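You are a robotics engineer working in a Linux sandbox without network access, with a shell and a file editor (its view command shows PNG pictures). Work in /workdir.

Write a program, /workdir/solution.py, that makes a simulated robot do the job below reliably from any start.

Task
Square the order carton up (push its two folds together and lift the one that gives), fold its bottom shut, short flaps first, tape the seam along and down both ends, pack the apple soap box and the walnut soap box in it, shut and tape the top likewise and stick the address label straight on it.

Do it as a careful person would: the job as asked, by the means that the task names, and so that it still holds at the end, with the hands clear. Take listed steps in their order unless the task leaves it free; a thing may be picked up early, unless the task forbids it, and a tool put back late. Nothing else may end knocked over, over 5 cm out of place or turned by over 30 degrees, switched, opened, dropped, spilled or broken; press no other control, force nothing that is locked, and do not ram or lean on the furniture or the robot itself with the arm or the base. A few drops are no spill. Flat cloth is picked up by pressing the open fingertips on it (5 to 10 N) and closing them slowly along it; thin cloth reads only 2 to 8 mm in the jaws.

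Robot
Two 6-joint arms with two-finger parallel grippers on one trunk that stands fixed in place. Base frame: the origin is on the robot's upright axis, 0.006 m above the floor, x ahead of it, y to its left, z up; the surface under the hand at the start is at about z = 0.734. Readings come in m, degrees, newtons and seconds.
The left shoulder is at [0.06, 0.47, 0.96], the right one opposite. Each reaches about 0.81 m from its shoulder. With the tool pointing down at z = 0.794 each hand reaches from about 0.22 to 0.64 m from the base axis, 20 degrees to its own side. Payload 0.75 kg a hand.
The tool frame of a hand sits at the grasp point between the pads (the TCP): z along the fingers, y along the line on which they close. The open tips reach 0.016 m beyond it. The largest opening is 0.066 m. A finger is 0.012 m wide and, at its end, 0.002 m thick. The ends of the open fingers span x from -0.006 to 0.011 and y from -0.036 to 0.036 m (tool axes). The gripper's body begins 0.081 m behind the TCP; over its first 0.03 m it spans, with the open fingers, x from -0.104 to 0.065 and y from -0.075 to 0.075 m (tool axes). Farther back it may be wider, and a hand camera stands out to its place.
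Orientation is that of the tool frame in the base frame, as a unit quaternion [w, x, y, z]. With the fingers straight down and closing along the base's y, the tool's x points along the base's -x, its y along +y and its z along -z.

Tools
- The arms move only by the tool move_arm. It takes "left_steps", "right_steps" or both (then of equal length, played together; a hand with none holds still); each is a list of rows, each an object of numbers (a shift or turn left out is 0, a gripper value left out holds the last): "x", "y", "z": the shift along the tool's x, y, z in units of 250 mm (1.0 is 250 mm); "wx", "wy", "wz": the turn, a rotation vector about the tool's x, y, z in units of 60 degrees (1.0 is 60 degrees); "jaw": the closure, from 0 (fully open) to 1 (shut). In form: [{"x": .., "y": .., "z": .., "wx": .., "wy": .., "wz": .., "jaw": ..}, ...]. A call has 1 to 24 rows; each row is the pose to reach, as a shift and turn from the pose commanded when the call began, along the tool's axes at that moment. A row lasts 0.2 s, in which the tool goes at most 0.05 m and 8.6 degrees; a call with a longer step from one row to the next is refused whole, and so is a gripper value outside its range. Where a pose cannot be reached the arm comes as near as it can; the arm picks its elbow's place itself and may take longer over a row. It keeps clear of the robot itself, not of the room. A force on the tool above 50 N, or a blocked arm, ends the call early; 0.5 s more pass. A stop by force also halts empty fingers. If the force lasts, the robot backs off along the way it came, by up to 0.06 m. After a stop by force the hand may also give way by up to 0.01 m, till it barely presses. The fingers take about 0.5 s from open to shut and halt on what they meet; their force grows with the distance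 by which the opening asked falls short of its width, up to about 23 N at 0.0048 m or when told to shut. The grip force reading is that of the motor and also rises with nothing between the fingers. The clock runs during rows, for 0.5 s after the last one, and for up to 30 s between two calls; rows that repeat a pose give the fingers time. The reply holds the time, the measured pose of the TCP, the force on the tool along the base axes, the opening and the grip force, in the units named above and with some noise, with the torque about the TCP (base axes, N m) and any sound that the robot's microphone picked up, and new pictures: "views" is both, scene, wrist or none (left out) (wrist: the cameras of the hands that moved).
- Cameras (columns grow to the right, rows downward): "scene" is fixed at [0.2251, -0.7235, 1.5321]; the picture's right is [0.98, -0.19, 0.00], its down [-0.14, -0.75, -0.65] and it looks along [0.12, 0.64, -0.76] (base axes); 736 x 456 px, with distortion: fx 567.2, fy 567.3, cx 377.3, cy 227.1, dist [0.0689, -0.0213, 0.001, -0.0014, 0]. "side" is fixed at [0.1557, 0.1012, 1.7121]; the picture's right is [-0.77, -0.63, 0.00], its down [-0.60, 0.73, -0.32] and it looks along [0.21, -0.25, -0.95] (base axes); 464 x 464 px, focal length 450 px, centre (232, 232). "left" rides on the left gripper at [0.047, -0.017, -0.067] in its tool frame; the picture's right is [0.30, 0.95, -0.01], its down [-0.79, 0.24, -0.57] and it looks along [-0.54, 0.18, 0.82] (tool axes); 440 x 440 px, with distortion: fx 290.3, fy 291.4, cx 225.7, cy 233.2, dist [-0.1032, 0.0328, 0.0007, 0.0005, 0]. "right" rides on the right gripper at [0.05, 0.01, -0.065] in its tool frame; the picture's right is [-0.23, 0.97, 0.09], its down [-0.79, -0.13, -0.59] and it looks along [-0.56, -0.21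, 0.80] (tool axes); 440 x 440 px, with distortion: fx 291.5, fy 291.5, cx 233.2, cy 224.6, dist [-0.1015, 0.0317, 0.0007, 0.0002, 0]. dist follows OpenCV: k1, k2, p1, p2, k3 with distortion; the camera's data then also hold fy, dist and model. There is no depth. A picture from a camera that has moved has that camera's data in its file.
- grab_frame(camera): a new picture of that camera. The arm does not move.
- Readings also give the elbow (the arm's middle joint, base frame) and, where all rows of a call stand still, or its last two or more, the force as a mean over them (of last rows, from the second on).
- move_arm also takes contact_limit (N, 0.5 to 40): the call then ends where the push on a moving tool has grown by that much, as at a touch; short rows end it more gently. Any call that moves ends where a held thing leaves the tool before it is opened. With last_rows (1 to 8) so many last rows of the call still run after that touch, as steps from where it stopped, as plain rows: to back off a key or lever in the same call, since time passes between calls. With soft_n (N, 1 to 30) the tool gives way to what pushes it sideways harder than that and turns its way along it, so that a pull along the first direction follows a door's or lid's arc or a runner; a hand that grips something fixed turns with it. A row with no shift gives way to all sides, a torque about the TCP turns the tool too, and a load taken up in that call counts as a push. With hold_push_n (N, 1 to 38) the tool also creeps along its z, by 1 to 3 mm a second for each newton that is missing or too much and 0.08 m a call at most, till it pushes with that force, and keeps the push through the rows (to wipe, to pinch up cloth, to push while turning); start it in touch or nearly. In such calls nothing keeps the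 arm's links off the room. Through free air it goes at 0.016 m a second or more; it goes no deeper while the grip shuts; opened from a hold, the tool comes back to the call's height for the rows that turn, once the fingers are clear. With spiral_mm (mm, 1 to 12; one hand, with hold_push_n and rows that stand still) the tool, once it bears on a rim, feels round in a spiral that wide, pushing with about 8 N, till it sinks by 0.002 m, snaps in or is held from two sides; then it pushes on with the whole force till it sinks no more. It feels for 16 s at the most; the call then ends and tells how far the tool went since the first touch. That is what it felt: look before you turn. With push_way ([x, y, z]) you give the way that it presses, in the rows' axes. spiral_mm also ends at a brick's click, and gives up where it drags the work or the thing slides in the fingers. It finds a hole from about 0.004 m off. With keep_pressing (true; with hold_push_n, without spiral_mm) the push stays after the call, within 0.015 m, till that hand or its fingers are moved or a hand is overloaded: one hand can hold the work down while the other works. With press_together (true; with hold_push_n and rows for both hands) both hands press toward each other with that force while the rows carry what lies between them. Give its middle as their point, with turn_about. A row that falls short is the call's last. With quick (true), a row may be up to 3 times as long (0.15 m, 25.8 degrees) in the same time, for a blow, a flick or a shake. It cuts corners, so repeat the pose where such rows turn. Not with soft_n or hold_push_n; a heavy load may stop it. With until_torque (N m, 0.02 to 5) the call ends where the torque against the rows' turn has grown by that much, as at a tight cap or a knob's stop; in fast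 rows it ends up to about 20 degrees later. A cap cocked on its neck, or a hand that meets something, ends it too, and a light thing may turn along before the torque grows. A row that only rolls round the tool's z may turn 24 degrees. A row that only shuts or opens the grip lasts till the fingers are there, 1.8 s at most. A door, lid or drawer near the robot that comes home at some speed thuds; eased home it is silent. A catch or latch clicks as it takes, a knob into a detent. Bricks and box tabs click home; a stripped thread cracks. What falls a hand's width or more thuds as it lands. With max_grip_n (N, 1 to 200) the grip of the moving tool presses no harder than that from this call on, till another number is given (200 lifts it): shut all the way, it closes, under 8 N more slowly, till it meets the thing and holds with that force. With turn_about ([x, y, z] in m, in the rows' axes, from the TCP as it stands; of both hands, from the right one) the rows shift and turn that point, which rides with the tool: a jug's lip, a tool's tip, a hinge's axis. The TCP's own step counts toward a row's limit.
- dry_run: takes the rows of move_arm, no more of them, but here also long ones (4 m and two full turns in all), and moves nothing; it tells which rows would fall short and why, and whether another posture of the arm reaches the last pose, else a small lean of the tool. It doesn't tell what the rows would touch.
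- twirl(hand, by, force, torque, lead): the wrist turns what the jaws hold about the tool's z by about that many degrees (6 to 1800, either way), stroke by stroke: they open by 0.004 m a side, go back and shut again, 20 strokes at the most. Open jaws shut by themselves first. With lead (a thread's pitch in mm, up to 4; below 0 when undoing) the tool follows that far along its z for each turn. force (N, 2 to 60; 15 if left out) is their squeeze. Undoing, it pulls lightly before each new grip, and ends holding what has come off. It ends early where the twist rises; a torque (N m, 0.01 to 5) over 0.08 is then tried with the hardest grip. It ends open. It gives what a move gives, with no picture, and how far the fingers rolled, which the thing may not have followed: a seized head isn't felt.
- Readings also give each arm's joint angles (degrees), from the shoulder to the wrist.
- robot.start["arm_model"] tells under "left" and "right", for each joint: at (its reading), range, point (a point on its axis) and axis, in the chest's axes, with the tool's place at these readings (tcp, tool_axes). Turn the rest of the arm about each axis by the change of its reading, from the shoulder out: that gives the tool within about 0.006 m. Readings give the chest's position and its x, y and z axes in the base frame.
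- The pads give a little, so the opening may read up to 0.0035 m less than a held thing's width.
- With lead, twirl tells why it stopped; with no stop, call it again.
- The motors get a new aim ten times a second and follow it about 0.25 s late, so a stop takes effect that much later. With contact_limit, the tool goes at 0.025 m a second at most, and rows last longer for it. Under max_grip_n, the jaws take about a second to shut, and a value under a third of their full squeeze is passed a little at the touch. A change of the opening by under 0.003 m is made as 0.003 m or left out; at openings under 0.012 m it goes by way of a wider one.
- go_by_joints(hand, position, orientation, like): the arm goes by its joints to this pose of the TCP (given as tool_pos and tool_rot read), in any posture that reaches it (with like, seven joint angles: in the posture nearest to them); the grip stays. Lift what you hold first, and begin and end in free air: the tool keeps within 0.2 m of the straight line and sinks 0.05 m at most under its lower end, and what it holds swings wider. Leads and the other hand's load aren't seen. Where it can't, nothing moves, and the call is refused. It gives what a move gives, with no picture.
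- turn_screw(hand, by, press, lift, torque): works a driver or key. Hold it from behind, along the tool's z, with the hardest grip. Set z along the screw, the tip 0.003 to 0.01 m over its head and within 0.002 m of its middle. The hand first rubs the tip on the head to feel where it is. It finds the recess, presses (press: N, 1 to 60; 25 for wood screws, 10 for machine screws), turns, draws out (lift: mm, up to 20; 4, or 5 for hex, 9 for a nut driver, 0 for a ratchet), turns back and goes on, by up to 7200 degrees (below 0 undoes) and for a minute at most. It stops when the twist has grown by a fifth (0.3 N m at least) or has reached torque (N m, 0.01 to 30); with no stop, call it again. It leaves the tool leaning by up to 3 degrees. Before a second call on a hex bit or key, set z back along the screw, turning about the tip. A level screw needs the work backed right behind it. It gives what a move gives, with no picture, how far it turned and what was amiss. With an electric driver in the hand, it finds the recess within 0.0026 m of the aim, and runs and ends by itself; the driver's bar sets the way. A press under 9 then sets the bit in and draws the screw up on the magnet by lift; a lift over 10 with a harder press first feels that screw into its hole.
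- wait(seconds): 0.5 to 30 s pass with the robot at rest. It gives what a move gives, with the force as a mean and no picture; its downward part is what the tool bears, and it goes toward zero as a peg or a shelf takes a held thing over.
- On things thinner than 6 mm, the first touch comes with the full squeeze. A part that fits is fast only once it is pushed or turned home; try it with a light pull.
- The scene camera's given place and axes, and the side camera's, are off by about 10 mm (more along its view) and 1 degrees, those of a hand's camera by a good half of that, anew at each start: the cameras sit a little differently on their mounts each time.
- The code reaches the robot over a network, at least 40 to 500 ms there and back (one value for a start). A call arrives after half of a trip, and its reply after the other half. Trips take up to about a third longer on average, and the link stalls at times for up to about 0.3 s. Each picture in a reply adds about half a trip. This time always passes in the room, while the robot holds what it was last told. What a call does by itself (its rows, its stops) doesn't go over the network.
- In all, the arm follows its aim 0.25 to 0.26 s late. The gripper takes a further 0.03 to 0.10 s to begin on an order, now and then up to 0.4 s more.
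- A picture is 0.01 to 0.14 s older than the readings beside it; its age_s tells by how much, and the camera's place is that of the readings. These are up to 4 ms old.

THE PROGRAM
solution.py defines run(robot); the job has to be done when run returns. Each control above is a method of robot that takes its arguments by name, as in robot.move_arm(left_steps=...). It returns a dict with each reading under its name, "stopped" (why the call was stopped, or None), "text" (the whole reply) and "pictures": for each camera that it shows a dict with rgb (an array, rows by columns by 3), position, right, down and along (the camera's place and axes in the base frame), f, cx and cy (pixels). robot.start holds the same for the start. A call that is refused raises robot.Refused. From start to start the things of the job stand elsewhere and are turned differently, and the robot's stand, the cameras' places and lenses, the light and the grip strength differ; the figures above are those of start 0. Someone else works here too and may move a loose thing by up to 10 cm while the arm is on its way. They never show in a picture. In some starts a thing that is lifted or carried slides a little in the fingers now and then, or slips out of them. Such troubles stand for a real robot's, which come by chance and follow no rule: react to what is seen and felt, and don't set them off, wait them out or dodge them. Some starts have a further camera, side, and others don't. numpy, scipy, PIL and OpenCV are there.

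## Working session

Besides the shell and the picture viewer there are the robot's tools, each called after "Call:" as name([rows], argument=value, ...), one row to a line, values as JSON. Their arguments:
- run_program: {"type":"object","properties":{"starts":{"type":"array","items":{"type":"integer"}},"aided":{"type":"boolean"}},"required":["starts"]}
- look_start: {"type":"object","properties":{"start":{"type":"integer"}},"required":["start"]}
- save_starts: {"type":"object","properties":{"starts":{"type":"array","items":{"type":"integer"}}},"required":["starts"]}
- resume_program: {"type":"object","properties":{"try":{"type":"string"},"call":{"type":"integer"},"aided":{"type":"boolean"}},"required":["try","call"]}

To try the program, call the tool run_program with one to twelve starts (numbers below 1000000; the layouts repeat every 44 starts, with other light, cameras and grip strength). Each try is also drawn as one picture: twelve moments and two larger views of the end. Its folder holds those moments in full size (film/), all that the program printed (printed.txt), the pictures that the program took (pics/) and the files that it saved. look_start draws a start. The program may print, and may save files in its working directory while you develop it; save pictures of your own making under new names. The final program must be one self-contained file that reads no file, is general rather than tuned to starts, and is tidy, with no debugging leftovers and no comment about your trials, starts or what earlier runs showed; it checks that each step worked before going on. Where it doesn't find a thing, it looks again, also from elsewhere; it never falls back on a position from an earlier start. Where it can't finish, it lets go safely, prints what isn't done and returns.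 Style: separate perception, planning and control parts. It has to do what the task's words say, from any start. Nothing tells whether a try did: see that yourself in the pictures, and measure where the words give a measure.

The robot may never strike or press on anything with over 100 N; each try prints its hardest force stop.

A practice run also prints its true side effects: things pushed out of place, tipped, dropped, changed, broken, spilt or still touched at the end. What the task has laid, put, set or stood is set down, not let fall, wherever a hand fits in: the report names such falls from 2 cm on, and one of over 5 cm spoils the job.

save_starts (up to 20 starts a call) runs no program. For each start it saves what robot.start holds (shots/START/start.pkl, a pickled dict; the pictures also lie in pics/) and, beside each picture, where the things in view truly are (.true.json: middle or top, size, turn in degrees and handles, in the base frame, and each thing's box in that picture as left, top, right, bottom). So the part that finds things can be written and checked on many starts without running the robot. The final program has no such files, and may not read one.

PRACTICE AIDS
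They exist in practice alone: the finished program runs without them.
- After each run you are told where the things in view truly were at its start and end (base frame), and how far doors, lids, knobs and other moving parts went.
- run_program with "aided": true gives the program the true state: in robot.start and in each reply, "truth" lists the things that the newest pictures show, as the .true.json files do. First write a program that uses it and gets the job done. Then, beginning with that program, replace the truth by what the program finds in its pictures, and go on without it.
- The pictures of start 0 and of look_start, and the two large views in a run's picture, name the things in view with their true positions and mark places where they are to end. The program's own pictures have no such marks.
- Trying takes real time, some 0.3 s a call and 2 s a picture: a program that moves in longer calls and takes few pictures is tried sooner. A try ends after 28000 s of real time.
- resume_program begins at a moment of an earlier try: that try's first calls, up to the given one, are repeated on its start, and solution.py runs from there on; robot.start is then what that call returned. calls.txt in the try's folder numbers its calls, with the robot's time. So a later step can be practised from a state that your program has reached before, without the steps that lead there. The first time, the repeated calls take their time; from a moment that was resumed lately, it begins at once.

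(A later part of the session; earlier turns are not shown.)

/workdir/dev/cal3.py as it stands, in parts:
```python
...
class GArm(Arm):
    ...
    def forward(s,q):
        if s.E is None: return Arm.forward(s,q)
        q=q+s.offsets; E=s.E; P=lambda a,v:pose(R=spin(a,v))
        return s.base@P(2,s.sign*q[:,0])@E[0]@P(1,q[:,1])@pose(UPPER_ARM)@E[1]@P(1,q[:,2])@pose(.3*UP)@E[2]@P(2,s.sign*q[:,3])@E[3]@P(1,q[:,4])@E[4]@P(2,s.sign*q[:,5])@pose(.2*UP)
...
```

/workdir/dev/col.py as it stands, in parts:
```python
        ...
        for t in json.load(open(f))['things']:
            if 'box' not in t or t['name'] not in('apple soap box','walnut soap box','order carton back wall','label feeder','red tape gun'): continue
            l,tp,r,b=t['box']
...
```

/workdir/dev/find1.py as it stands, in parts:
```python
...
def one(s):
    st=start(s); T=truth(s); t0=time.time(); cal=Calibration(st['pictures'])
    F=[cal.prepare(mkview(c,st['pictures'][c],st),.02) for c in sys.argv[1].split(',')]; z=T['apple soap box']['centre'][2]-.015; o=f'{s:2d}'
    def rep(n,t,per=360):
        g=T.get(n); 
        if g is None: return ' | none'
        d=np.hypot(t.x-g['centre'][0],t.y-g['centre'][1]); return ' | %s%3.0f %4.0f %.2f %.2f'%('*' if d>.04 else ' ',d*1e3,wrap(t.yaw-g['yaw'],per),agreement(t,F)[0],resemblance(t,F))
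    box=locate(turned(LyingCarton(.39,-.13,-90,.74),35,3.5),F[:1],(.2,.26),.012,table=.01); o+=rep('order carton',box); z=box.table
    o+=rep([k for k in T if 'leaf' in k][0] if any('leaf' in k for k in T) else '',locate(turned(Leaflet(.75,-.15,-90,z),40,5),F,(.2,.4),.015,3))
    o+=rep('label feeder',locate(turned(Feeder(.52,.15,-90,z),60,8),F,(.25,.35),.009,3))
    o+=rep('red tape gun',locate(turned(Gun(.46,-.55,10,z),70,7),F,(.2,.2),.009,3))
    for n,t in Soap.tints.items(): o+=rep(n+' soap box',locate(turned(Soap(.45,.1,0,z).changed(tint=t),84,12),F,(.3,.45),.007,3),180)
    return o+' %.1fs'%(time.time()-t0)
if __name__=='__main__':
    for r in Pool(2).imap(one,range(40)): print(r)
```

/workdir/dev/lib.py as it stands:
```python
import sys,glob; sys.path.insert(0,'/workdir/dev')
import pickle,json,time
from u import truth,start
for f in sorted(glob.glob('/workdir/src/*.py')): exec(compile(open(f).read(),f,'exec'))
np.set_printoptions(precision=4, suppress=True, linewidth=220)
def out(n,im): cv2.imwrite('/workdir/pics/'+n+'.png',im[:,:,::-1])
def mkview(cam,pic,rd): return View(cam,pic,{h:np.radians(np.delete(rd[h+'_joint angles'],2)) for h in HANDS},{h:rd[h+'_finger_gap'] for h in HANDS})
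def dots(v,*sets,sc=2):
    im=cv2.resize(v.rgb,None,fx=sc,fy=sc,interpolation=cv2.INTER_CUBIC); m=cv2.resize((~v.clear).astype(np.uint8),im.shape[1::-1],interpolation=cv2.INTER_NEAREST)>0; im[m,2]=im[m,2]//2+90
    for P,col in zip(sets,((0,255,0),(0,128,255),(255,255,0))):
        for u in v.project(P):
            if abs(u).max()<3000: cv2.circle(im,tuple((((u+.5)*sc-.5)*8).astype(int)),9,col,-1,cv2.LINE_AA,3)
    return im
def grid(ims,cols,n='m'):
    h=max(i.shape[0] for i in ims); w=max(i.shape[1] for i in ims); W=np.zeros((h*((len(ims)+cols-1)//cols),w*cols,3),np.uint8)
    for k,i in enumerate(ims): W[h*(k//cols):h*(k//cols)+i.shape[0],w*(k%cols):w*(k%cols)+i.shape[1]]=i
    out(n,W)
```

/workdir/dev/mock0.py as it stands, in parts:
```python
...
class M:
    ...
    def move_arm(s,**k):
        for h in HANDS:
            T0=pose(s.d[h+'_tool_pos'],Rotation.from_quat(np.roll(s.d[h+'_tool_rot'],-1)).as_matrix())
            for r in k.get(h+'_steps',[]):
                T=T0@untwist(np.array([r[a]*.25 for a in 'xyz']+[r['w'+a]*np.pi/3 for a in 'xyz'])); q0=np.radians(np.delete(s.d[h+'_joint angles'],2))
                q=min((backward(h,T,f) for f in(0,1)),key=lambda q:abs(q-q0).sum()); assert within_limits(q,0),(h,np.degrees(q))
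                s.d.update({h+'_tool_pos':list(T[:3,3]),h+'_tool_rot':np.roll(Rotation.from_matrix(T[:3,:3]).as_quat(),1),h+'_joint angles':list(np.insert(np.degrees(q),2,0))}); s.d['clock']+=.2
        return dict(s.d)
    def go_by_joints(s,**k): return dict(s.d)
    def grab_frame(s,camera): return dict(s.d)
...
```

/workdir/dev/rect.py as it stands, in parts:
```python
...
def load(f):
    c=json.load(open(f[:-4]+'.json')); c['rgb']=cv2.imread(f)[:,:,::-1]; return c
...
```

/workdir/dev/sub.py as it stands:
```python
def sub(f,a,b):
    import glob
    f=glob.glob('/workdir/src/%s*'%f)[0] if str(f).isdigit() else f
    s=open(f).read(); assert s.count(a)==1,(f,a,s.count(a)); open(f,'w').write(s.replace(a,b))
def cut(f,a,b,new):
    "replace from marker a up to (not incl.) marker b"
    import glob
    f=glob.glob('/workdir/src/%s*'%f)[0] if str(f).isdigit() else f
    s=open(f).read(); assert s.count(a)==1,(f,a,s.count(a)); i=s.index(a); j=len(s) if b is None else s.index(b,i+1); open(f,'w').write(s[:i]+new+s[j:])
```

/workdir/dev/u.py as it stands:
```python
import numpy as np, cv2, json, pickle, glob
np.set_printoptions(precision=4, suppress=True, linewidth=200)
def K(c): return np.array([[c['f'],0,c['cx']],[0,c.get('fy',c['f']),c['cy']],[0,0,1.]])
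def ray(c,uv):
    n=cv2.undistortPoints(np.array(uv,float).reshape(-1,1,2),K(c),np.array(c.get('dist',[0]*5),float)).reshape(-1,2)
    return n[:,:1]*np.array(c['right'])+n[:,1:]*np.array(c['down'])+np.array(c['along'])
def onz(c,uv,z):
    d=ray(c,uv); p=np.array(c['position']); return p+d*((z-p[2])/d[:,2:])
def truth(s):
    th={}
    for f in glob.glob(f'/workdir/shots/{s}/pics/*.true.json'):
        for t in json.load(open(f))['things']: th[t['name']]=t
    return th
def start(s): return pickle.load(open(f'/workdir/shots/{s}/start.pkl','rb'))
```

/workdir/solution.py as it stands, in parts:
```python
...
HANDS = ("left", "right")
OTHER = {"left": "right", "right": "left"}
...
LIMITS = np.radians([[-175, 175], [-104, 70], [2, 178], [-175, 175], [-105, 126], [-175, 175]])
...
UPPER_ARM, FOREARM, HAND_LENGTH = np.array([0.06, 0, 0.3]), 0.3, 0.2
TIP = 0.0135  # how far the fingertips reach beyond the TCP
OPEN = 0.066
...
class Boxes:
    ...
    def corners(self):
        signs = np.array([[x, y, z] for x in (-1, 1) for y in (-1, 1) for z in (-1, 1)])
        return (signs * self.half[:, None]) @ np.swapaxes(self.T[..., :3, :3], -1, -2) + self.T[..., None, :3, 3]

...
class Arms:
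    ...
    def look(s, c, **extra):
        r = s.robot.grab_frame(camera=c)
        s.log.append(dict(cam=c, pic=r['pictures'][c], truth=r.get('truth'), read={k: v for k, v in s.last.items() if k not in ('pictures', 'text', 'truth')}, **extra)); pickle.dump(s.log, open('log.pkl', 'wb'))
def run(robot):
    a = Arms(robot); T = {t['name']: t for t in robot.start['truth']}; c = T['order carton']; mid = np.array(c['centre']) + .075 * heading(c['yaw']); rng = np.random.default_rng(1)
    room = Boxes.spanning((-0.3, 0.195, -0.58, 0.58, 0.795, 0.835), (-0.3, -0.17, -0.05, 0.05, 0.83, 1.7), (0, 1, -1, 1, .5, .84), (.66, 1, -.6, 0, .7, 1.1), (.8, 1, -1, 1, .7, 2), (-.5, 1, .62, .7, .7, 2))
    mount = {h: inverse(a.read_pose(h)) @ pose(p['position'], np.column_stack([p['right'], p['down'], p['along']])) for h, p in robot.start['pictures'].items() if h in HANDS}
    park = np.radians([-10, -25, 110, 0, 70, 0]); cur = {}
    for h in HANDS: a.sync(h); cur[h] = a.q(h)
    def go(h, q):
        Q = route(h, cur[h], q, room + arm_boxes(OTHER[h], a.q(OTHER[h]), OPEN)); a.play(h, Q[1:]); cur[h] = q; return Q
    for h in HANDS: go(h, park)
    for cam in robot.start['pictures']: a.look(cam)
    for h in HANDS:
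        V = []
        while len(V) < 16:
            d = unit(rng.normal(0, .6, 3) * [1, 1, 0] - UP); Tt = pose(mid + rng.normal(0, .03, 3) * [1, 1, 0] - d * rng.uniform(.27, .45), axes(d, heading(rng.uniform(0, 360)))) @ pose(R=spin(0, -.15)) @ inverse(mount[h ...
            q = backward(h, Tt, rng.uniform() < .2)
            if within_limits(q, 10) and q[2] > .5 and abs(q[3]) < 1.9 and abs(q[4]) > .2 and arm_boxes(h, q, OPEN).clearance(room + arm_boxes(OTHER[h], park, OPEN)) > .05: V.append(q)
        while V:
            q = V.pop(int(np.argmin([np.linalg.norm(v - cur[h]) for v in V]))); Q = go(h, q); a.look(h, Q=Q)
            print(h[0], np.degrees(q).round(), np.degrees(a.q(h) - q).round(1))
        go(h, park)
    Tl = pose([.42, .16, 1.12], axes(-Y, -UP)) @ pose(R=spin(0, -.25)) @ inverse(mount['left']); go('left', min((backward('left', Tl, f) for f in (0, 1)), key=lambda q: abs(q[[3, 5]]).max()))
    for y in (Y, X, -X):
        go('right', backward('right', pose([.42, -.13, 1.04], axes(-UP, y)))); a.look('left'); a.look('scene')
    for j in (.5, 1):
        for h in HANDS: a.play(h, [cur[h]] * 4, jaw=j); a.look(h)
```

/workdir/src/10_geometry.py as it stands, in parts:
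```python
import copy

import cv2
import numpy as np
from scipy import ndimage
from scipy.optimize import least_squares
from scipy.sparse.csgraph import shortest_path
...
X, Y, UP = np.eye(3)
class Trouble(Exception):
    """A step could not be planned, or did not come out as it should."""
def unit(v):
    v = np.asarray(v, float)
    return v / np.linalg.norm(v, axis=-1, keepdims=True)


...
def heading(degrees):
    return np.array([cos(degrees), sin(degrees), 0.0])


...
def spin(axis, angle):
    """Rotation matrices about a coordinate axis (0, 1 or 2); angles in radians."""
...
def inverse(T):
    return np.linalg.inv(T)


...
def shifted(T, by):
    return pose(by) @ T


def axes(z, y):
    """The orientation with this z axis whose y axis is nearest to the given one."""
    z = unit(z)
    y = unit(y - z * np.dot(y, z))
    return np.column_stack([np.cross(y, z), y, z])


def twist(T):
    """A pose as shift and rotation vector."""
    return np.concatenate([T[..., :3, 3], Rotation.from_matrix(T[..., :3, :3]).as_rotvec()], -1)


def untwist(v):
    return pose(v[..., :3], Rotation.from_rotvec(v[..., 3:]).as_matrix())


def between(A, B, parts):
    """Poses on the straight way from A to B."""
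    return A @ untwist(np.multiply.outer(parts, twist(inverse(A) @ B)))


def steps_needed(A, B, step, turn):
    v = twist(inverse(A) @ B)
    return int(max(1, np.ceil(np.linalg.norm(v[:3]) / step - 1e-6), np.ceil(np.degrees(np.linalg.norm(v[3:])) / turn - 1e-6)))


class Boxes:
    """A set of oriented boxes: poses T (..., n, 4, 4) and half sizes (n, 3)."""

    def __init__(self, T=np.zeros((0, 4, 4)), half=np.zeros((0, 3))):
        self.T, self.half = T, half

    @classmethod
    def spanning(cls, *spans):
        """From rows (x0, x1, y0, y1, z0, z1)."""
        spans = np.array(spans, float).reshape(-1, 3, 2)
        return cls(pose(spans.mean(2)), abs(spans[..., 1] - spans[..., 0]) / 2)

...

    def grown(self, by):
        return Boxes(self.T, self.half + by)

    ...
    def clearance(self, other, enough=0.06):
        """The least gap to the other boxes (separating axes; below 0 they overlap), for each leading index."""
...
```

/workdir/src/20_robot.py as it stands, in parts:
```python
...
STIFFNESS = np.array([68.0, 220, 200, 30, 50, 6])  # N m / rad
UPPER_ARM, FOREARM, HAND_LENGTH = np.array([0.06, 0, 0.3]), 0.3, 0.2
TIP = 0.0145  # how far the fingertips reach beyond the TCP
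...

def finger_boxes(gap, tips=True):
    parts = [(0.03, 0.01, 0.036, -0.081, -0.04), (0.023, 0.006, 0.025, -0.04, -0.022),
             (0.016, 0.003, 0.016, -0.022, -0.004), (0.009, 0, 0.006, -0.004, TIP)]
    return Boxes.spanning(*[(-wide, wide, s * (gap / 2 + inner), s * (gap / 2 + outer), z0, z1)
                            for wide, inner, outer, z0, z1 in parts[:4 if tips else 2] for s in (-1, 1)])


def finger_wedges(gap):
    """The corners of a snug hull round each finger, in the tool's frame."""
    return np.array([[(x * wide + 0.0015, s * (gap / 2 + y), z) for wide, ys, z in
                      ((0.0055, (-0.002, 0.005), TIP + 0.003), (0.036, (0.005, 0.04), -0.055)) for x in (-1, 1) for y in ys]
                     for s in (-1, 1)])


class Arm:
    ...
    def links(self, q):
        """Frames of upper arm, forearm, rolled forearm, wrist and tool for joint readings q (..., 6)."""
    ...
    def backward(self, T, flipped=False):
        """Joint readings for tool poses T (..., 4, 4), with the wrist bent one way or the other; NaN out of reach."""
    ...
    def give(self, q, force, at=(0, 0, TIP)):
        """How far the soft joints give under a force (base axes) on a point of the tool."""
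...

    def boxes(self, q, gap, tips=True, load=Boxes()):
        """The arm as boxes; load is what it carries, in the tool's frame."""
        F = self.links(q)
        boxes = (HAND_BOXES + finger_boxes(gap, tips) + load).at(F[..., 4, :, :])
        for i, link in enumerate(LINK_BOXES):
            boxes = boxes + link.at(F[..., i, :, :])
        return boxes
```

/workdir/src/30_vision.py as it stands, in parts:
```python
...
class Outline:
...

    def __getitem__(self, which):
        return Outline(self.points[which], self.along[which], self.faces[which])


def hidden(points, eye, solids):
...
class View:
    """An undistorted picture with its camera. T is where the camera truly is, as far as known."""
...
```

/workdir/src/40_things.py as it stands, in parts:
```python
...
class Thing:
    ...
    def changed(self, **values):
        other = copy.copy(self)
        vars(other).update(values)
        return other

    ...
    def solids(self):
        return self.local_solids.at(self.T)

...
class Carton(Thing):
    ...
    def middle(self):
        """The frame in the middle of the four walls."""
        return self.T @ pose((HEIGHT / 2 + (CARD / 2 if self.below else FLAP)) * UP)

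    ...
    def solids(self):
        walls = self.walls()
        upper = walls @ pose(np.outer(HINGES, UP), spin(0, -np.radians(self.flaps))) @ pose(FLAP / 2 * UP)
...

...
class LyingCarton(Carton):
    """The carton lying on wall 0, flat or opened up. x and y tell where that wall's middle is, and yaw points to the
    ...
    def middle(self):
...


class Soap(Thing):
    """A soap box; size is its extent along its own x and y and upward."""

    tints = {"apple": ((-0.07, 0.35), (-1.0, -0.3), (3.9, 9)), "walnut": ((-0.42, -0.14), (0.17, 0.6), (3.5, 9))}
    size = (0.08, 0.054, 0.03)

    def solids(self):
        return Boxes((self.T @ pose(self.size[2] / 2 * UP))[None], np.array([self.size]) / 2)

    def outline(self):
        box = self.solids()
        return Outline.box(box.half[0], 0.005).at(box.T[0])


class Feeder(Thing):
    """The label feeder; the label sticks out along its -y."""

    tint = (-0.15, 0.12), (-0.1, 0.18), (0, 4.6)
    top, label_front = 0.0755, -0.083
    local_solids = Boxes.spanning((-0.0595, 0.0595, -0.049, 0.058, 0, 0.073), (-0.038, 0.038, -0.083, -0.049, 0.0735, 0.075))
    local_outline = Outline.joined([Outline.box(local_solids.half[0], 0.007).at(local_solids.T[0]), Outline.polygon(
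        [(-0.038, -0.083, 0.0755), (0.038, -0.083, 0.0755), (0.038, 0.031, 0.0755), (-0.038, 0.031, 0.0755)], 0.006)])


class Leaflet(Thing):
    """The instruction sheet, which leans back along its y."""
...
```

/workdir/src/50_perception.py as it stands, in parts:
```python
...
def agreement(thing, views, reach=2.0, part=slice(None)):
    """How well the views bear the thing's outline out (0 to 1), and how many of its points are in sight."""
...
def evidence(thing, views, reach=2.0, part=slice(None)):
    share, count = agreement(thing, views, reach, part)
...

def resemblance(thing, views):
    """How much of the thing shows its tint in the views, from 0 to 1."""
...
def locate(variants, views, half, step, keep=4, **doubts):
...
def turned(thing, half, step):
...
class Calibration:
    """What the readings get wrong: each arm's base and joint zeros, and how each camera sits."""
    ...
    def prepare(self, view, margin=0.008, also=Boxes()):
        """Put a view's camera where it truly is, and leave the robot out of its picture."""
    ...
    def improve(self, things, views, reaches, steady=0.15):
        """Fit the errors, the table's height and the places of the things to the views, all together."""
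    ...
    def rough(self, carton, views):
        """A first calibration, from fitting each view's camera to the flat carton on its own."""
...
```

```bash
cd /workdir && python - <<'E'
import sys; sys.path.insert(0,'dev')
from sub import *
sub(10,"import copy\n\n","import copy\nimport re\nfrom itertools import product\nfrom types import SimpleNamespace\n\n")
sub(10,'''    return np.concatenate([T[..., :3, 3], Rotation.from_matrix(T[..., :3, :3]).as_rotvec()], -1)
''','''    turn = Rotation.from_matrix(T[..., :3, :3].reshape(-1, 3, 3)).as_rotvec()
    return np.concatenate([T[..., :3, 3], turn.reshape(T.shape[:-2] + (3,))], -1)
''')
sub(10,'''    return pose(v[..., :3], Rotation.from_rotvec(v[..., 3:]).as_matrix())
''','''    return pose(v[..., :3], Rotation.from_rotvec(v[..., 3:].reshape(-1, 3)).as_matrix().reshape(v.shape[:-1] + (3, 3)))
''')
cut(10,"def steps_needed","class Boxes",'''def effort(A, B, step, turn):
    """How many steps of this length (m) and turn (degrees) lead from poses A to poses B."""
    cosine = ((A[..., :3, :3] * B[..., :3, :3]).sum((-1, -2)) - 1) / 2
    return np.maximum(np.linalg.norm((B - A)[..., :3, 3], axis=-1) / step, np.degrees(np.arccos(np.clip(cosine, -1, 1))) / turn)


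def steps(A, B, step, turn, least=1):
    """The poses after A, up to B, in even steps no larger than these."""
    count = max(least, int(np.ceil(effort(A, B, step, turn).max() - 1e-6)))
    return [B] if count == 1 else list(between(A, B, np.arange(1, count + 1) / count))


''')
sub(10,'''    def grown(self, by):''','''    def __getitem__(self, which):
        return Boxes(self.T[..., which, :, :], self.half[which])

    def grown(self, by):''')
cut(20,"def finger_boxes","def finger_wedges",'''def finger_boxes(gap, tips=True):
    finger = FINGER_BOXES[:4 if tips else 2].at(pose(np.multiply.outer(gap, Y / 2)))
    return finger + finger.at(np.diag([-1.0, -1, 1, 1]))


''')
sub(20,"STAND = ",'''FINGER_BOXES = Boxes.spanning((-0.03, 0.03, 0.01, 0.036, -0.081, -0.04), (-0.023, 0.023, 0.006, 0.025, -0.04, -0.022),
                              (-0.016, 0.016, 0.003, 0.016, -0.022, -0.004), (-0.009, 0.009, 0, 0.006, -0.004, TIP))
STAND = ''')
sub(20,'''    def boxes(self, q, gap''','''    def lag(self, q, sense):
        """How far the joints come to rest from their command, when they last moved in this sense (-1 to 1)."""
        out = (self.links(q)[[1, 2, 4], :3, 3] - self.shoulder) @ heading(self.sign * np.degrees(q[0]))
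        shoulder, elbow = out @ [8.4, 9.3, 3.5], out @ [-12.8, 9.3, 3.5]  # moments of the arm's weight
        friction = np.array([0.15, 0.25 + 0.07 * abs(shoulder), 0.2 + 0.08 * abs(elbow), 0.4, 0.3, 0.3])
        return np.radians([0, 0.16 * shoulder, 0.085 * elbow, 0, 0, 0] - sense * friction)

    def boxes(self, q, gap''')
sub(20,"UPPER_ARM, FOREARM,","FLEX = 0.0005  # m / N that the hand gives without the readings showing it\nUPPER_ARM, FOREARM,")
E
cat > src/60_planning.py <<'E'


# ======================================================================================
# Planning: motions, the choice among them, and ways through free air
# ======================================================================================

JOINT_COST = np.array([1.0, 1.0, 1.0, 0.6, 0.7, 0.6])
ROOM_WALLS = Boxes.spanning((0.82, 1, -1.2, 1, 0.5, 2), (-0.5, 1, 0.6, 0.8, 0.5, 2))


def headroom(q):
    """How many degrees the joints are from their limits and the arm from full stretch."""
    room = np.minimum((q - LIMITS[:, 0]).min(-1), (LIMITS[:, 1] - q).min(-1))
    return np.nan_to_num(np.minimum(np.degrees(room), np.degrees(q[..., 2]) - 24), nan=-99)


class Motion:
    """What one hand or both are to do, as a series of keys in one or more phases.

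    A key holds, for each hand, its pose T, its opening and the force with which it pushes; the pace at which the key
    is approached (step and turn for a row, least number of rows); and work, the thing that is handled, as boxes.
    """

    def __init__(self, hands, T, gap, work=Boxes(), force=0.0, cost=0.0):
        self.hands = (hands,) if isinstance(hands, str) else tuple(hands)
        self.keys, self.phase, self.cost = [], 0, cost
        self.q = self.flipped = None
        self.to(T, gap, force, work)

    def to(self, T=None, gap=None, force=None, work=None, step=0.02, turn=6, rows=1, carry=False):
        """Go on to a further key; what is left out stays as it was. With carry, the work moves with the first hand."""
        count, last = len(self.hands), self.keys[-1] if self.keys else None
        T = last.T if T is None else np.reshape(T, (count, 4, 4))
        gap = last.gap if gap is None else np.broadcast_to(gap, count)
        force = last.force if force is None else np.broadcast_to(force, (count, 3))
        work = last.work if work is None else work
        way = steps(last.T, T, 0.04, 20) if last else [T]
        for part, poses in zip(np.arange(1, len(way) + 1) / len(way), way):
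            self.keys.append(SimpleNamespace(
                T=poses, gap=gap, force=force if part == 1 else last.force + part * (force - last.force), phase=self.phase,
                work=work.at(poses[0] @ inverse(last.T[0])) if carry else work, step=step, turn=turn, rows=rows))
        return self

    def by(self, shift, **how):
        return self.to(shifted(self.keys[-1].T, shift), **how)

    def then(self):
        """Begin the next phase."""
        self.phase += 1
        return self

    def series(self, name):
        return np.array([getattr(key, name) for key in self.keys])


class Planner:
    """Chooses among motions, and finds ways to them, that keep the arms clear of the room, the things and each other."""

    def __init__(self, arms, things):
        self.arms, self.things = arms, things
        self.random = np.random.default_rng(0)

    def furniture(self, without=None):
        return sum((thing.solids() for name, thing in self.things.items() if name != without), STAND + ROOM_WALLS)

    def obstacles(self, moving, without=None):
        table = Boxes.spanning((0, 1, -1.2, 1, 0.5, self.things["carton"].table))
        return sum((self.arms.boxes(hand) for hand in HANDS if hand not in moving), self.furniture(without) + table)

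    def postures(self, motion):
        """Choose how each wrist is bent. Gives the cost of that, which is infinite where the arm can't follow."""
        T, total = motion.series("T"), 0.0
        motion.q, motion.flipped = [], []
        for k, hand in enumerate(motion.hands):
            both = [self.arms.models[hand].backward(T[:, k], flipped) for flipped in (False, True)]
            costs = [np.inf, np.inf]
            for flipped, q in enumerate(both):
                room, jump = headroom(q).min(), abs(np.diff(q, axis=0)).max(initial=0)
                if room > 3 and jump < 0.9:
                    travel = np.linalg.norm((q[0] - self.arms.goal[hand]) * JOINT_COST)
                    costs[flipped] = 0.05 * max(15 - room, 0) + max(jump - 0.5, 0) + 0.15 * travel
            flipped = costs[1] < costs[0]
            motion.q.append(both[flipped])
            motion.flipped.append(flipped)
            total += min(costs)
        return total

    def tightness(self, motion, obstacles, furniture, margin):
        """The cost of the narrow places on a motion, which is infinite where it would hit something."""
        gaps, count = motion.series("gap"), len(motion.hands)
        whole, bodies = ([self.arms.models[hand].boxes(motion.q[k], gaps[:, k], tips, Boxes() if len(motion.keys[0].work.half) else self.arms.load[hand])
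                          for k, hand in enumerate(motion.hands)] for tips in (True, False))
        work = Boxes(np.array([key.work.T for key in motion.keys]), motion.keys[0].work.half)
        room = min(min(bodies[k].clearance(obstacles).min(), whole[k].clearance(furniture).min()) for k in range(count))
        if count == 2 and room > margin:
            room = min(room, whole[0].clearance(whole[1]).min() - 0.005)
        if room < margin:
            return np.inf
        near = min(body.clearance(work, 0.02).min() for body in bodies)
        swept = work.clearance(furniture, 0.03)
        if near < 0 or swept.min() < min(0.008, swept[0] - 0.002):
            return np.inf
        return 40 * max(margin + 0.025 - room, 0) + 60 * max(0.012 - near, 0) + 40 * (0.03 - swept.min())

    def feasible(self, motions, work=None, margin=0.005, only_better=False):
        """The motions that can be done, with their costs completed; work names the thing that they handle."""
        motions = list(motions)
        obstacles, furniture, best = self.obstacles(motions[0].hands if motions else HANDS, work), self.furniture(work), np.inf
        for motion in sorted(motions, key=lambda motion: motion.cost):
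            if motion.cost < best:
                motion.cost += self.postures(motion)
            if motion.cost < best:
                motion.cost += self.tightness(motion, obstacles, furniture, margin)
            if motion.cost < best:
                best = motion.cost if only_better else best
                yield motion

    def choose(self, purpose, motions, work=None, margin=0.005):
        better = list(self.feasible(motions, work, margin, only_better=True))
        if not better:
            raise Trouble("no way to " + purpose)
        return better[-1]

    def route(self, hand, goal, gap, margin=0.035):
        """A path in joint space: straight if that is free, else over a lazily checked random road map."""
        start, obstacles = self.arms.goal[hand], self.obstacles([hand])
        ends = np.array([start, goal])

        def room(q):
            return self.arms.models[hand].boxes(q, gap, load=self.arms.load[hand]).clearance(obstacles)

        def free(q):
            away = np.linalg.norm((q[:, None] - ends) * JOINT_COST, axis=2)
            return room(q) >= np.minimum(margin, (room_at_ends - 0.003 + 0.03 * away).min(1))

        def line(a, b):
            return np.linspace(a, b, int(np.degrees(np.linalg.norm(b - a)) / 3) + 2)

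        room_at_ends = room(ends)
        if free(line(start, goal)).all():
            return line(start, goal)
        for count, scatter in ((150, 1), (400, 1.8)):
            along = np.clip(self.random.uniform(-0.5, 1.5, (count, 1)) + self.random.normal(0, 0.2, (count, 6)), 0, 1)
            aside = self.random.normal([0, -0.4, -0.1, 0, 0, 0], scatter * np.array([0.4, 0.2, 0.25, 0.3, 0.4, 0.2]), (count, 6))
            nodes = start + (goal - start) * along + self.random.uniform(0, 1, (count, 1)) * aside
            nodes = np.vstack([ends, nodes[(headroom(nodes) > 4) & free(nodes)]])
            cost, checked = np.linalg.norm((nodes[:, None] - nodes) * JOINT_COST, axis=2) + 0.05, set()
            for _ in range(300):
                onward, way = shortest_path(cost, "D", indices=1, return_predecessors=True)[1], [0]
                if onward[0] < 0:
                    break
                while way[-1] != 1:
                    way.append(onward[way[-1]])
                legs = list(zip(way, way[1:]))
                for i, j in legs:
                    if (i, j) not in checked and not free(line(nodes[i], nodes[j])).all():
                        cost[i, j] = cost[j, i] = np.inf
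                        break
                    checked.add((i, j))
                else:
                    return np.vstack([start] + [line(nodes[i], nodes[j])[1:] for i, j in legs])
        raise Trouble(f"no free way for the {hand} arm")

    def viewpoints(self, hand, mount, target, distances, slant=0.5, count=150):
        """Poses from which the hand's camera looks at the target, past its fingers."""
        for _ in range(count):
            sight = unit(self.random.normal(0, slant, 3) * [1, 1, 0] - UP)
            camera = pose(target - sight * self.random.uniform(*distances), axes(sight, heading(self.random.uniform(0, 360))))
            yield Motion(hand, camera @ pose(R=spin(0, -0.15)) @ inverse(mount), self.arms.gap[hand])
E
cat > src/70_control.py <<'E'


# ======================================================================================
# Control
# ======================================================================================

ROW_NAMES, ROW_UNITS = ("x", "y", "z", "wx", "wy", "wz"), np.repeat([0.25, np.pi / 3], 3)


class Slipped(Trouble):
    """What a hand held has left it."""


class Arms:
    """Moves the arms along planned paths, making up for the friction and softness of their joints."""

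    def __init__(self, robot, models):
        self.robot, self.reading, self.models = robot, robot.start, models
        self.aim = {hand: self.read_pose(hand) for hand in HANDS}  # the pose last commanded
        self.goal = {hand: self.joints(hand) for hand in HANDS}  # the joint readings that it should bring about
        self.gap = dict.fromkeys(HANDS, OPEN)
        self.force = dict.fromkeys(HANDS, np.zeros(3))
        self.load = dict.fromkeys(HANDS, Boxes())  # what is carried, in the tool's frame
        self.sense = dict.fromkeys(HANDS, np.zeros(6))  # which way each joint last moved
        self.trim = dict.fromkeys(HANDS, np.zeros((2, 6)))  # the lag beyond the model's, for either sense
        self.heard = []

    def read_pose(self, hand):
        return pose(self.reading[hand + "_tool_pos"], Rotation.from_quat(np.roll(self.reading[hand + "_tool_rot"], -1)).as_matrix())

    def joints(self, hand):
        return np.radians(np.delete(self.reading[hand + "_joint angles"], 2))

    def opening(self, hand):
        return self.reading[hand + "_finger_gap"]

    def pose(self, hand):
        """Where the tool truly is."""
        return shifted(self.models[hand].forward(self.joints(hand)), -FLEX * self.force[hand])

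    def target(self, hand):
        """Where the tool is meant to be."""
        return shifted(self.models[hand].forward(self.goal[hand]), -FLEX * self.force[hand])

    def boxes(self, hand):
        return self.models[hand].boxes(self.joints(hand), self.opening(hand), load=self.load[hand])

    def restate(self, hand):
        """Command the aim outright, so that the rows that follow count from a known pose."""
        T = self.aim[hand]
        try:
            self.reading = self.robot.go_by_joints(hand=hand, position=T[:3, 3].tolist(), like=list(self.reading[hand + "_joint angles"]),
                                                   orientation=np.roll(Rotation.from_matrix(T[:3, :3]).as_quat(), 1).tolist())
        except self.robot.Refused:
            pass

    def command(self, hand, q, force, sense):
        """The pose to command so that the joints read q while the fingertips push with the force."""
        model = self.models[hand]
        trim = (self.trim[hand] * (1 + np.outer([-1, 1], sense))).sum(0) / 2
        q = np.clip(q + model.give(q, force) - model.lag(q, sense) - trim, *(LIMITS + [0.01, -0.01]).T)
        return Arm(hand).forward(np.maximum(q, [-9, -9, 0.36, -9, -9, -9]))

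    def follow(self, tracks):
        """Play a track of (joint readings, opening, force) for each of the given hands."""
        hands, rows = list(tracks), []
        last = [(self.aim[hand], self.goal[hand], self.sense[hand]) for hand in hands]
        for states in zip(*tracks.values()):
            senses = [np.clip(sense + (q - goal) / 0.003, -1, 1) for (q, _, _), (_, goal, sense) in zip(states, last)]
            aims = np.array([self.command(hand, q, force, sense) for hand, (q, _, force), sense in zip(hands, states, senses)])
            rows.append((aims, states, senses))
            last = [(aim, q, sense) for aim, (q, _, _), sense in zip(aims, states, senses)]
        while rows:
            before = [np.array([self.aim[hand] for hand in hands])] + [row[0] for row in rows]
            rows = [(aims, *row[1:]) for start, row in zip(before, rows) for aims in steps(start, row[0], 0.049, 8.5)]
            rows = rows[self.send(hands, rows[:24]):]

    def send(self, hands, rows):
        """One call of move_arm; gives how many of the rows were played."""
        call = {}
        for k, hand in enumerate(hands):
            moves = twist(inverse(self.aim[hand]) @ np.array([aims[k] for aims, _, _ in rows])) / ROW_UNITS
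            call[hand + "_steps"] = [dict(zip(ROW_NAMES, move), jaw=float(np.clip(1 - states[k][1] / OPEN, 0, 1)))
                                     for move, (_, states, _) in zip(moves.tolist(), rows)]
        self.reading = self.robot.move_arm(**call)
        self.heard.append(str(self.reading.get("heard", "")))
        stopped, where = self.reading["stopped"], re.search(r"stopped in row (\d+)", self.reading["text"])
        played = min(max(int(where.group(1)), 1), len(rows)) if stopped and where else len(rows)
        for hand, aim, state, sense in zip(hands, *rows[played - 1]):
            self.aim[hand], self.sense[hand] = self.read_pose(hand) if stopped else aim, sense
            self.goal[hand], self.gap[hand], self.force[hand] = state
        if stopped and ("left the tool" not in stopped or any(len(self.load[hand].half) for hand in hands)):
            for hand in hands:
                self.goal[hand], self.force[hand] = self.joints(hand), np.zeros(3)
            raise (Slipped if "left the tool" in stopped else Trouble)(stopped)
        return played

    def travel(self, hand, path, gap, speed=1.0):
        """Go along a path in joint space, starting and ending softly."""
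        T = Arm(hand).forward(path)
        work = np.maximum(effort(T[:-1], T[1:], 0.044, 7.7), np.degrees(abs(np.diff(path, axis=0))).max(1) / 12) / speed
        count = int(work.sum()) + 3
        pace = np.minimum(np.minimum(np.arange(count) + 1, count - np.arange(count)), 3)
        marks = np.cumsum(pace) / pace.sum() * work.sum()
        rows = np.transpose([np.interp(marks, np.r_[0, np.cumsum(work)], joint) for joint in path.T])
        self.trim[hand] = self.trim[hand] * (count < 5)
        self.follow({hand: [(q, gap if 2 * k >= count - 3 else self.gap[hand], np.zeros(3)) for k, q in enumerate(rows)]})

    def play(self, motion, phase=None):
        """Play a motion, or one phase of it, from where the hands are."""
        tracks = {hand: [] for hand in motion.hands}
        T, force, gap = (np.array([now(hand) for hand in motion.hands]) for now in (self.target, self.force.get, self.gap.get))
        for key in motion.keys:
            if phase in (None, key.phase):
                way = steps(T, key.T, key.step, key.turn, key.rows)
                for part, poses in zip(np.arange(1, len(way) + 1) / len(way), way):
                    for hand, at, push, opening in zip(motion.hands, poses, force + part * (key.force - force), gap + part * (key.gap - gap)):
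                        model = self.models[hand]
                        q = model.backward(shifted(at, FLEX * push), (self.goal[hand] + model.offsets)[4] < 0)
                        if headroom(q) < -3:
                            raise Trouble(f"the {hand} arm doesn't reach")
                        tracks[hand].append((q, opening, push))
                T, force, gap = key.T, key.force, key.gap
        self.follow(tracks)

    def here(self, hands, **how):
        """A motion that begins where the hands are."""
        hands = (hands,) if isinstance(hands, str) else hands
        return Motion(hands, *([now(hand) for hand in hands] for now in (self.target, self.gap.get)), force=[self.force[hand] for hand in hands], **how)

    def true_up(self, hands, tolerance=0.0012):
        """In free air: correct the command till the joints read as they should."""
        for _ in range(3):
            astray = [hand for hand in hands if effort(self.pose(hand), self.target(hand), tolerance, 1) > 1]
            for hand in astray:
                off, sense = self.joints(hand) - self.goal[hand], self.sense[hand]
                self.trim[hand] = self.trim[hand] + off * np.clip(1 + 0.6 * np.outer([-1, 1], sense), 0, 1)
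                self.sense[hand] = np.where(abs(off) > 0.002, -np.sign(off), sense)
            if astray:
                self.follow({hand: [(self.goal[hand], self.gap[hand], self.force[hand])] for hand in astray})

    def wait(self, seconds):
        self.reading = self.robot.wait(seconds=seconds)
E
```

```text
(no output)
```

```bash
cd /workdir && python - <<'E'
import sys; sys.path.insert(0,'dev')
from sub import *
sub(70,"        return played\n","        return played - bool(stopped)\n")
sub(40,'''class Soap(Thing):''','''class Unexplored(Thing):
    """The space that things may fill, as long as they have not been found."""

    local_solids = Boxes.spanning((0.2, 1, -1, 1, 0, 0.09), (0.6, 1, -0.7, 0.4, 0, 0.29))


class Soap(Thing):''')
E
cat > src/80_job.py <<'E'


# ======================================================================================
# The job
# ======================================================================================

TABLE_GUESS = 0.737
SEARCHES = {  # where on the table to search: the thing at the middle of that area, its half size, turns and step
    "carton": (LyingCarton(0.39, -0.13, -90, TABLE_GUESS), (0.22, 0.3), (42, 3.5), 0.012),
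    "leaflet": (Leaflet(0.75, -0.15, -90, TABLE_GUESS), (0.2, 0.4), (40, 4), 0.012),
    "feeder": (Feeder(0.5, 0.15, -90, TABLE_GUESS), (0.27, 0.4), (64, 8), 0.009),
    "gun": (Gun(0.46, -0.55, 10, TABLE_GUESS), (0.22, 0.22), (77, 7), 0.009),
    **{name: (Soap(0.45, 0.1, 0, TABLE_GUESS).changed(tint=tint), (0.3, 0.45), (84, 12), 0.007) for name, tint in Soap.tints.items()}}


class Worker:
    """Looking and reaching, as all steps of the job use them."""

    def __init__(self, robot):
        self.robot, self.things = robot, {}
        self.calibration = Calibration(robot.start["pictures"])
        self.fixed = [name for name in self.calibration.cameras if name not in HANDS]
        self.arms = Arms(robot, self.calibration.arms)
        self.planner = Planner(self.arms, self.things)
        self.mounts = {hand: inverse(self.arms.read_pose(hand)) @ self.view(hand, robot.start).given for hand in HANDS}

    def view(self, camera, reply=None, margin=0.008):
        picture = (reply or self.robot.grab_frame(camera=camera))["pictures"][camera]
        joints, gaps = ({hand: read(hand) for hand in HANDS} for read in (self.arms.joints, self.arms.opening))
        return self.calibration.prepare(View(camera, picture, joints, gaps), margin)

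    def look(self, *hands, margin=0.008):
        return [self.view(camera, margin=margin) for camera in (*self.fixed, *hands)]

    def go(self, hand, q, gap=None):
        gap = self.arms.gap[hand] if gap is None else gap
        if abs(q - self.arms.goal[hand]).max() > 0.002 or gap != self.arms.gap[hand]:
            path = self.planner.route(hand, q, max(gap, self.arms.gap[hand]))
            self.arms.travel(hand, path, gap, 0.6 if len(self.arms.load[hand].half) else 1.0)

    def approach(self, motion):
        """Bring the hands to where a motion begins, the one whose place is free first."""
        moves = list(zip(motion.hands, (q[0] for q in motion.q), motion.keys[0].gap))
        moves.sort(key=lambda move: -self.arms.models[move[0]].boxes(*move[1:]).clearance(self.arms.boxes(OTHER[move[0]])))
        for move in moves:
            self.go(*move)

    def park(self, *hands):
        for hand in hands:
            q = np.radians([-25 if hand == "right" else 0, -62, 150, 0, 55, 0])
            if abs(q - self.arms.goal[hand]).max() > 0.01:
                self.go(hand, q)
                self.arms.restate(hand)

    def look_at(self, hand, target, distances=(0.25, 0.4), slant=0.4):
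        self.approach(self.planner.choose("look there", self.planner.viewpoints(hand, self.mounts[hand], target, distances, slant), margin=0.035))
        return self.view(hand)

    def search(self, name, views):
        thing, half, turns, step = SEARCHES[name]
        table = self.things["carton"].table if self.things else TABLE_GUESS
        return locate(turned(thing.changed(table=table), *turns), views, half, step, 5)

    def calibration_views(self, hand, carton, count=7):
        """Pictures of the flat carton from postures that differ as much as they can."""
        target = carton.middle[:3, 3]
        postures = np.array([motion.q[0][0] for motion in self.planner.feasible(
            self.planner.viewpoints(hand, self.mounts[hand], target, (0.28, 0.45), 0.6, 400), margin=0.05)])
        postures = postures[(headroom(postures) > 10) & (abs(postures[:, 3]) < 1.7) & (abs(postures[:, 4]) > 0.25)]
        chosen = [postures[0]]
        for _ in range(count):
            chosen.append(postures[np.linalg.norm((postures[:, None] - chosen) * [2, 2, 2, 1, 1.5, 0.6], axis=2).min(1).argmax()])
        views = []
        for q in sorted(chosen[1:], key=lambda q: q[5]):
            self.go(hand, q)
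            views.append(self.view(hand, margin=0.025))
        self.park(hand)
        return views

    def calibrate(self):
        """Find the errors of the arms' and cameras' readings, and the table's height, from the flat carton."""
        views = [self.view(camera, self.robot.start, 0.025) for camera in self.fixed]
        self.things.update(carton=self.search("carton", views[:1]), unexplored=Unexplored(0, 0, 0, TABLE_GUESS))
        for hand in HANDS:
            self.arms.restate(hand)
        self.park(*HANDS)
        views = self.look(margin=0.025)
        carton = max(((self.search("carton", [view]), view) for view in views), key=lambda find: evidence(find[0], find[1:]))[0]
        for hand in HANDS:
            views += self.calibration_views(hand, carton)
        carton = self.calibration.rough(carton, views)
        for view in views:
            self.calibration.prepare(view)
        carton, = self.calibration.improve([carton], views, (3, 2, 1.5, 1, 1))
        self.things["carton"], self.views = carton, views
        print("agreement", np.round([agreement(carton, [view])[0] for view in views], 2))

    def survey(self):
        views = self.look()
        table = self.things["carton"].table
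        for hand, spots in (("left", ((0.42, 0.28), (0.42, 0.05))), ("right", ((0.46, -0.53),))):
            views += [self.look_at(hand, np.array([x, y, table]), (0.4, 0.48), 0.25) for x, y in spots]
            self.park(hand)
        for name in list(SEARCHES)[1:]:
            self.things[name] = self.search(name, views)
        del self.things["unexplored"]
E
cat > src/90_run.py <<'E'


def run(robot):
    job = Job(robot)
    for k, (words, step) in enumerate(job.steps()):
        try:
            step()
        except (Trouble, robot.Refused) as trouble:
            job.let_go()
            print(f"Gave up ({trouble}). Not done:", "; ".join(words for words, _ in job.steps()[k:]))
            return
    print("The carton is packed, taped and labelled.")
E
cat > src/85_steps.py <<'E'


class Job(Worker):
    def steps(self):
        return [("calibrate", self.calibrate), ("survey", self.survey)]
E
cat > dev/harness.py <<'E'


# ---- dev harness ----
import pickle, sys, types, traceback, time, glob, os
np.set_printoptions(precision=3, suppress=True, linewidth=200)
_m = types.ModuleType('sol'); sys.modules['sol'] = _m
for _k, _v in list(globals().items()):
    if isinstance(_v, type) and _v.__module__ == Worker.__module__ or _k == 'Worker': setattr(_m, _k, _v)
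for _v in list(vars(_m).values()):
    if isinstance(_v, type): _v.__module__ = 'sol'
class Proxy:
    def __init__(s, r): s.r = r; s.start = r.start; s.Refused = r.Refused; s.n = 0; s.truth = {}; s.fresh = set(); s.note(r.start); s.job = None; s.log = open('log.pkl', 'wb'); s.nv = 0
    def note(s, r):
        for t in r.get('truth') or []: n = t['name'].replace('order carton ', ''); s.truth[n] = t; s.fresh.add(n)
    def __getattr__(s, name):
        def call(**k):
            s.n += 1; r = getattr(s.r, name)(**k)
            if name != 'grab_frame': s.fresh = set()
            s.note(r); a = s.job.arms
            if name == 'grab_frame':
                c = k['camera']; pic = dict(r['pictures'][c]); pic['rgb'] = cv2.imencode('.png', pic['rgb'], [cv2.IMWRITE_PNG_COMPRESSION, 1])[1]
                e = dict(n=s.n, cam=c, pic=pic, truth=r.get('truth'), read={k: v for k, v in a.reading.items() if k not in ('pictures', 'text', 'truth')}, force=dict(a.force), things={n: (type(t).__name__, vars(t)) for n, t in s.job.things.items()}, cal=s.job.calibration.x, cams=s.job.calibration.cameras)
            else:
                e = dict(n=s.n, call=name, read={k: v for k, v in r.items() if k not in ('pictures', 'truth')}, hands=[h for h in HANDS if h + '_steps' in k])
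                if r.get('stopped') or r.get('heard'): D('!', r.get('stopped') or '', r.get('heard') or '')
            pickle.dump(e, s.log); s.log.flush()
            return r
        return call
_dbg = None
def D(*a):
    _dbg.write('%d %.0fs ' % (PX.n, PX.job.arms.reading['clock']) + ' '.join(str(np.round(x, 3) if isinstance(x, float) else x) for x in a) + '\n'); _dbg.flush()
def TR(tag=''):
    T = PX.truth; S = sorted(PX.fresh)
    D('  >>', tag, ' '.join(''.join(w[0] for w in n.replace('back', 'K').split()) + '=%.0f' % T[n]['now'] for n in S if abs(T[n].get('now', 0)) > 2 and n not in ('back wall', 'right wall')), *[(n[:8], T[n]['centre'], T[n].get('yaw'), T[n].get('tilt')) for n in SHOW if n in S])
def ST(*hands):
    a = PX.job.arms
    for h in hands or HANDS: D('  ', h[0], a.pose(h)[:3, 3], 'err', ((a.pose(h) - a.target(h))[:3, 3] * 1e3).round(), '%.0fdeg' % effort(a.pose(h), a.target(h), 9, 1), 'F', a.reading[h + '_wrist_force'], 'gap', a.opening(h))
def CK(tag):
    j = PX.job; keep = j.robot; j.robot = j.arms.robot = None; views = vars(j).pop('views', None)
    pickle.dump((PX.n, STEP[0], j), open('ck_%s.pkl' % tag, 'wb')); j.robot = j.arms.robot = keep; D('CK', tag)
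    if views is not None: j.views = views
SHOW = ['order carton']; STEP = [0]
def run(robot):
    global PX, _dbg
    PX = Proxy(robot); _dbg = open('dbg.txt', 'w'); first = 0; t0 = time.process_time()
    if robot.start['clock'] > 0:
        PX.n, first, job = pickle.load(open(RESUME, 'rb')); job.robot = job.arms.robot = PX
        assert abs(job.arms.reading['clock'] - robot.start['clock']) < 40, (job.arms.reading['clock'], robot.start['clock'])
        if 'left_tool_pos' in robot.start: job.arms.reading = robot.start
    else: job = Job(PX)
    PX.job = job
    try:
        for k, (words, step) in list(enumerate(job.steps()))[first:LAST]:
            STEP[0] = k; D('=====', k, words); step(); STEP[0] = k + 1; CK(str(k + 1))
        if 'experiment' in globals(): experiment(job)
    except Exception as e:
        D(traceback.format_exc()); print('FAILED in step', STEP[0], repr(e)[:150])
    print('clock %.0f calls %d cpu %.0f' % (job.arms.reading['clock'], PX.n, time.process_time() - t0))
E
cat > build.sh <<'E'
#!/bin/bash
# build.sh final | build.sh [LAST step count] [RESUME ck path] [experiment file]
cd /workdir
if [ "$1" = final ]; then cat src/*.py | grep -v '#D$' > solution.py; else
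cat src/*.py dev/harness.py > solution.py
echo "LAST = ${1:-99}; RESUME = '/workdir/${2}'" >> solution.py
[ -n "$3" ] && cat "$3" >> solution.py
[ -n "$2" ] && python -c "
import pickle,sys
exec(open('/workdir/solution.py').read()); n,k,j=pickle.load(open(RESUME,'rb')); print('resume at call',n,'step',k,'clock',j.arms.reading['clock'])"
fi
python -m py_compile solution.py && wc -l solution.py
E
chmod +x build.sh; sed -i 's/        print("agreement"\(.*\)$/        D("agreement"\1  #D/' src/80_job.py; ./build.sh
cd dev && cat > layouts.py <<'E'
from lib import *
from multiprocessing import Pool
cv2.setNumThreads(1)
NAMES={'carton':'order carton','feeder':'label feeder','gun':'red tape gun','apple':'apple soap box','walnut':'walnut soap box'}
def one(s):
    st=start(s); T=truth(s); cal=Calibration(st['pictures']); L={}; o=''
    F=[cal.prepare(mkview(c,st['pictures'][c],st),.02) for c in ('scene','side')]; z=T['apple soap box']['centre'][2]-.015
    for n,(t,half,turns,step) in SEARCHES.items():
        g=T.get(NAMES.get(n) or ([k for k in T if 'leaf' in k]+[''])[0])
        if g: L[n]=(*g['centre'][:2],g['yaw'],z)
        else:
            t,v=max(((locate(turned(t.changed(table=z),*turns),[v],half,step),v) for v in F),key=lambda f:evidence(f[0],f[1:])*(.1+resemblance(f[0],f[1:]))); L[n]=(t.x,t.y,t.yaw,z)
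    if 'label feeder' not in T and 'address label' in T:
        g=T['address label']; L['feeder']=(*(np.array(g['centre'])+.026*heading(g['yaw']+90))[:2],g['yaw'],z)
    return L
if __name__=='__main__':
    LL=Pool(2).map(one,range(40)); pickle.dump(LL,open('layouts.pkl','wb')); ims=[]
    for s,L in enumerate(LL):
        im=np.full((200,300,3),255,np.uint8); px=lambda P:np.c_[110-P[:,1]*220,220-P[:,0]*220].astype(np.int32)
        cv2.line(im,(0,177),(300,177),(0,0,0))
        for n,col in zip(SEARCHES,((200,160,90),(200,200,200),(50,50,50),(255,0,0),(0,200,0),(150,0,200))):
            for c in SEARCHES[n][0].changed(**dict(zip(('x','y','yaw','table'),L[n]))).solids().corners(): cv2.fillConvexPoly(im,cv2.convexHull(px(c)),col)
        cv2.putText(im,str(s),(2,15),0,.5,(0,0,0)); ims.append(im)
    grid(ims,5)
E
OMP_NUM_THREADS=1 OPENBLAS_NUM_THREADS=1 python layouts.py
```

```text
1340 solution.py
```

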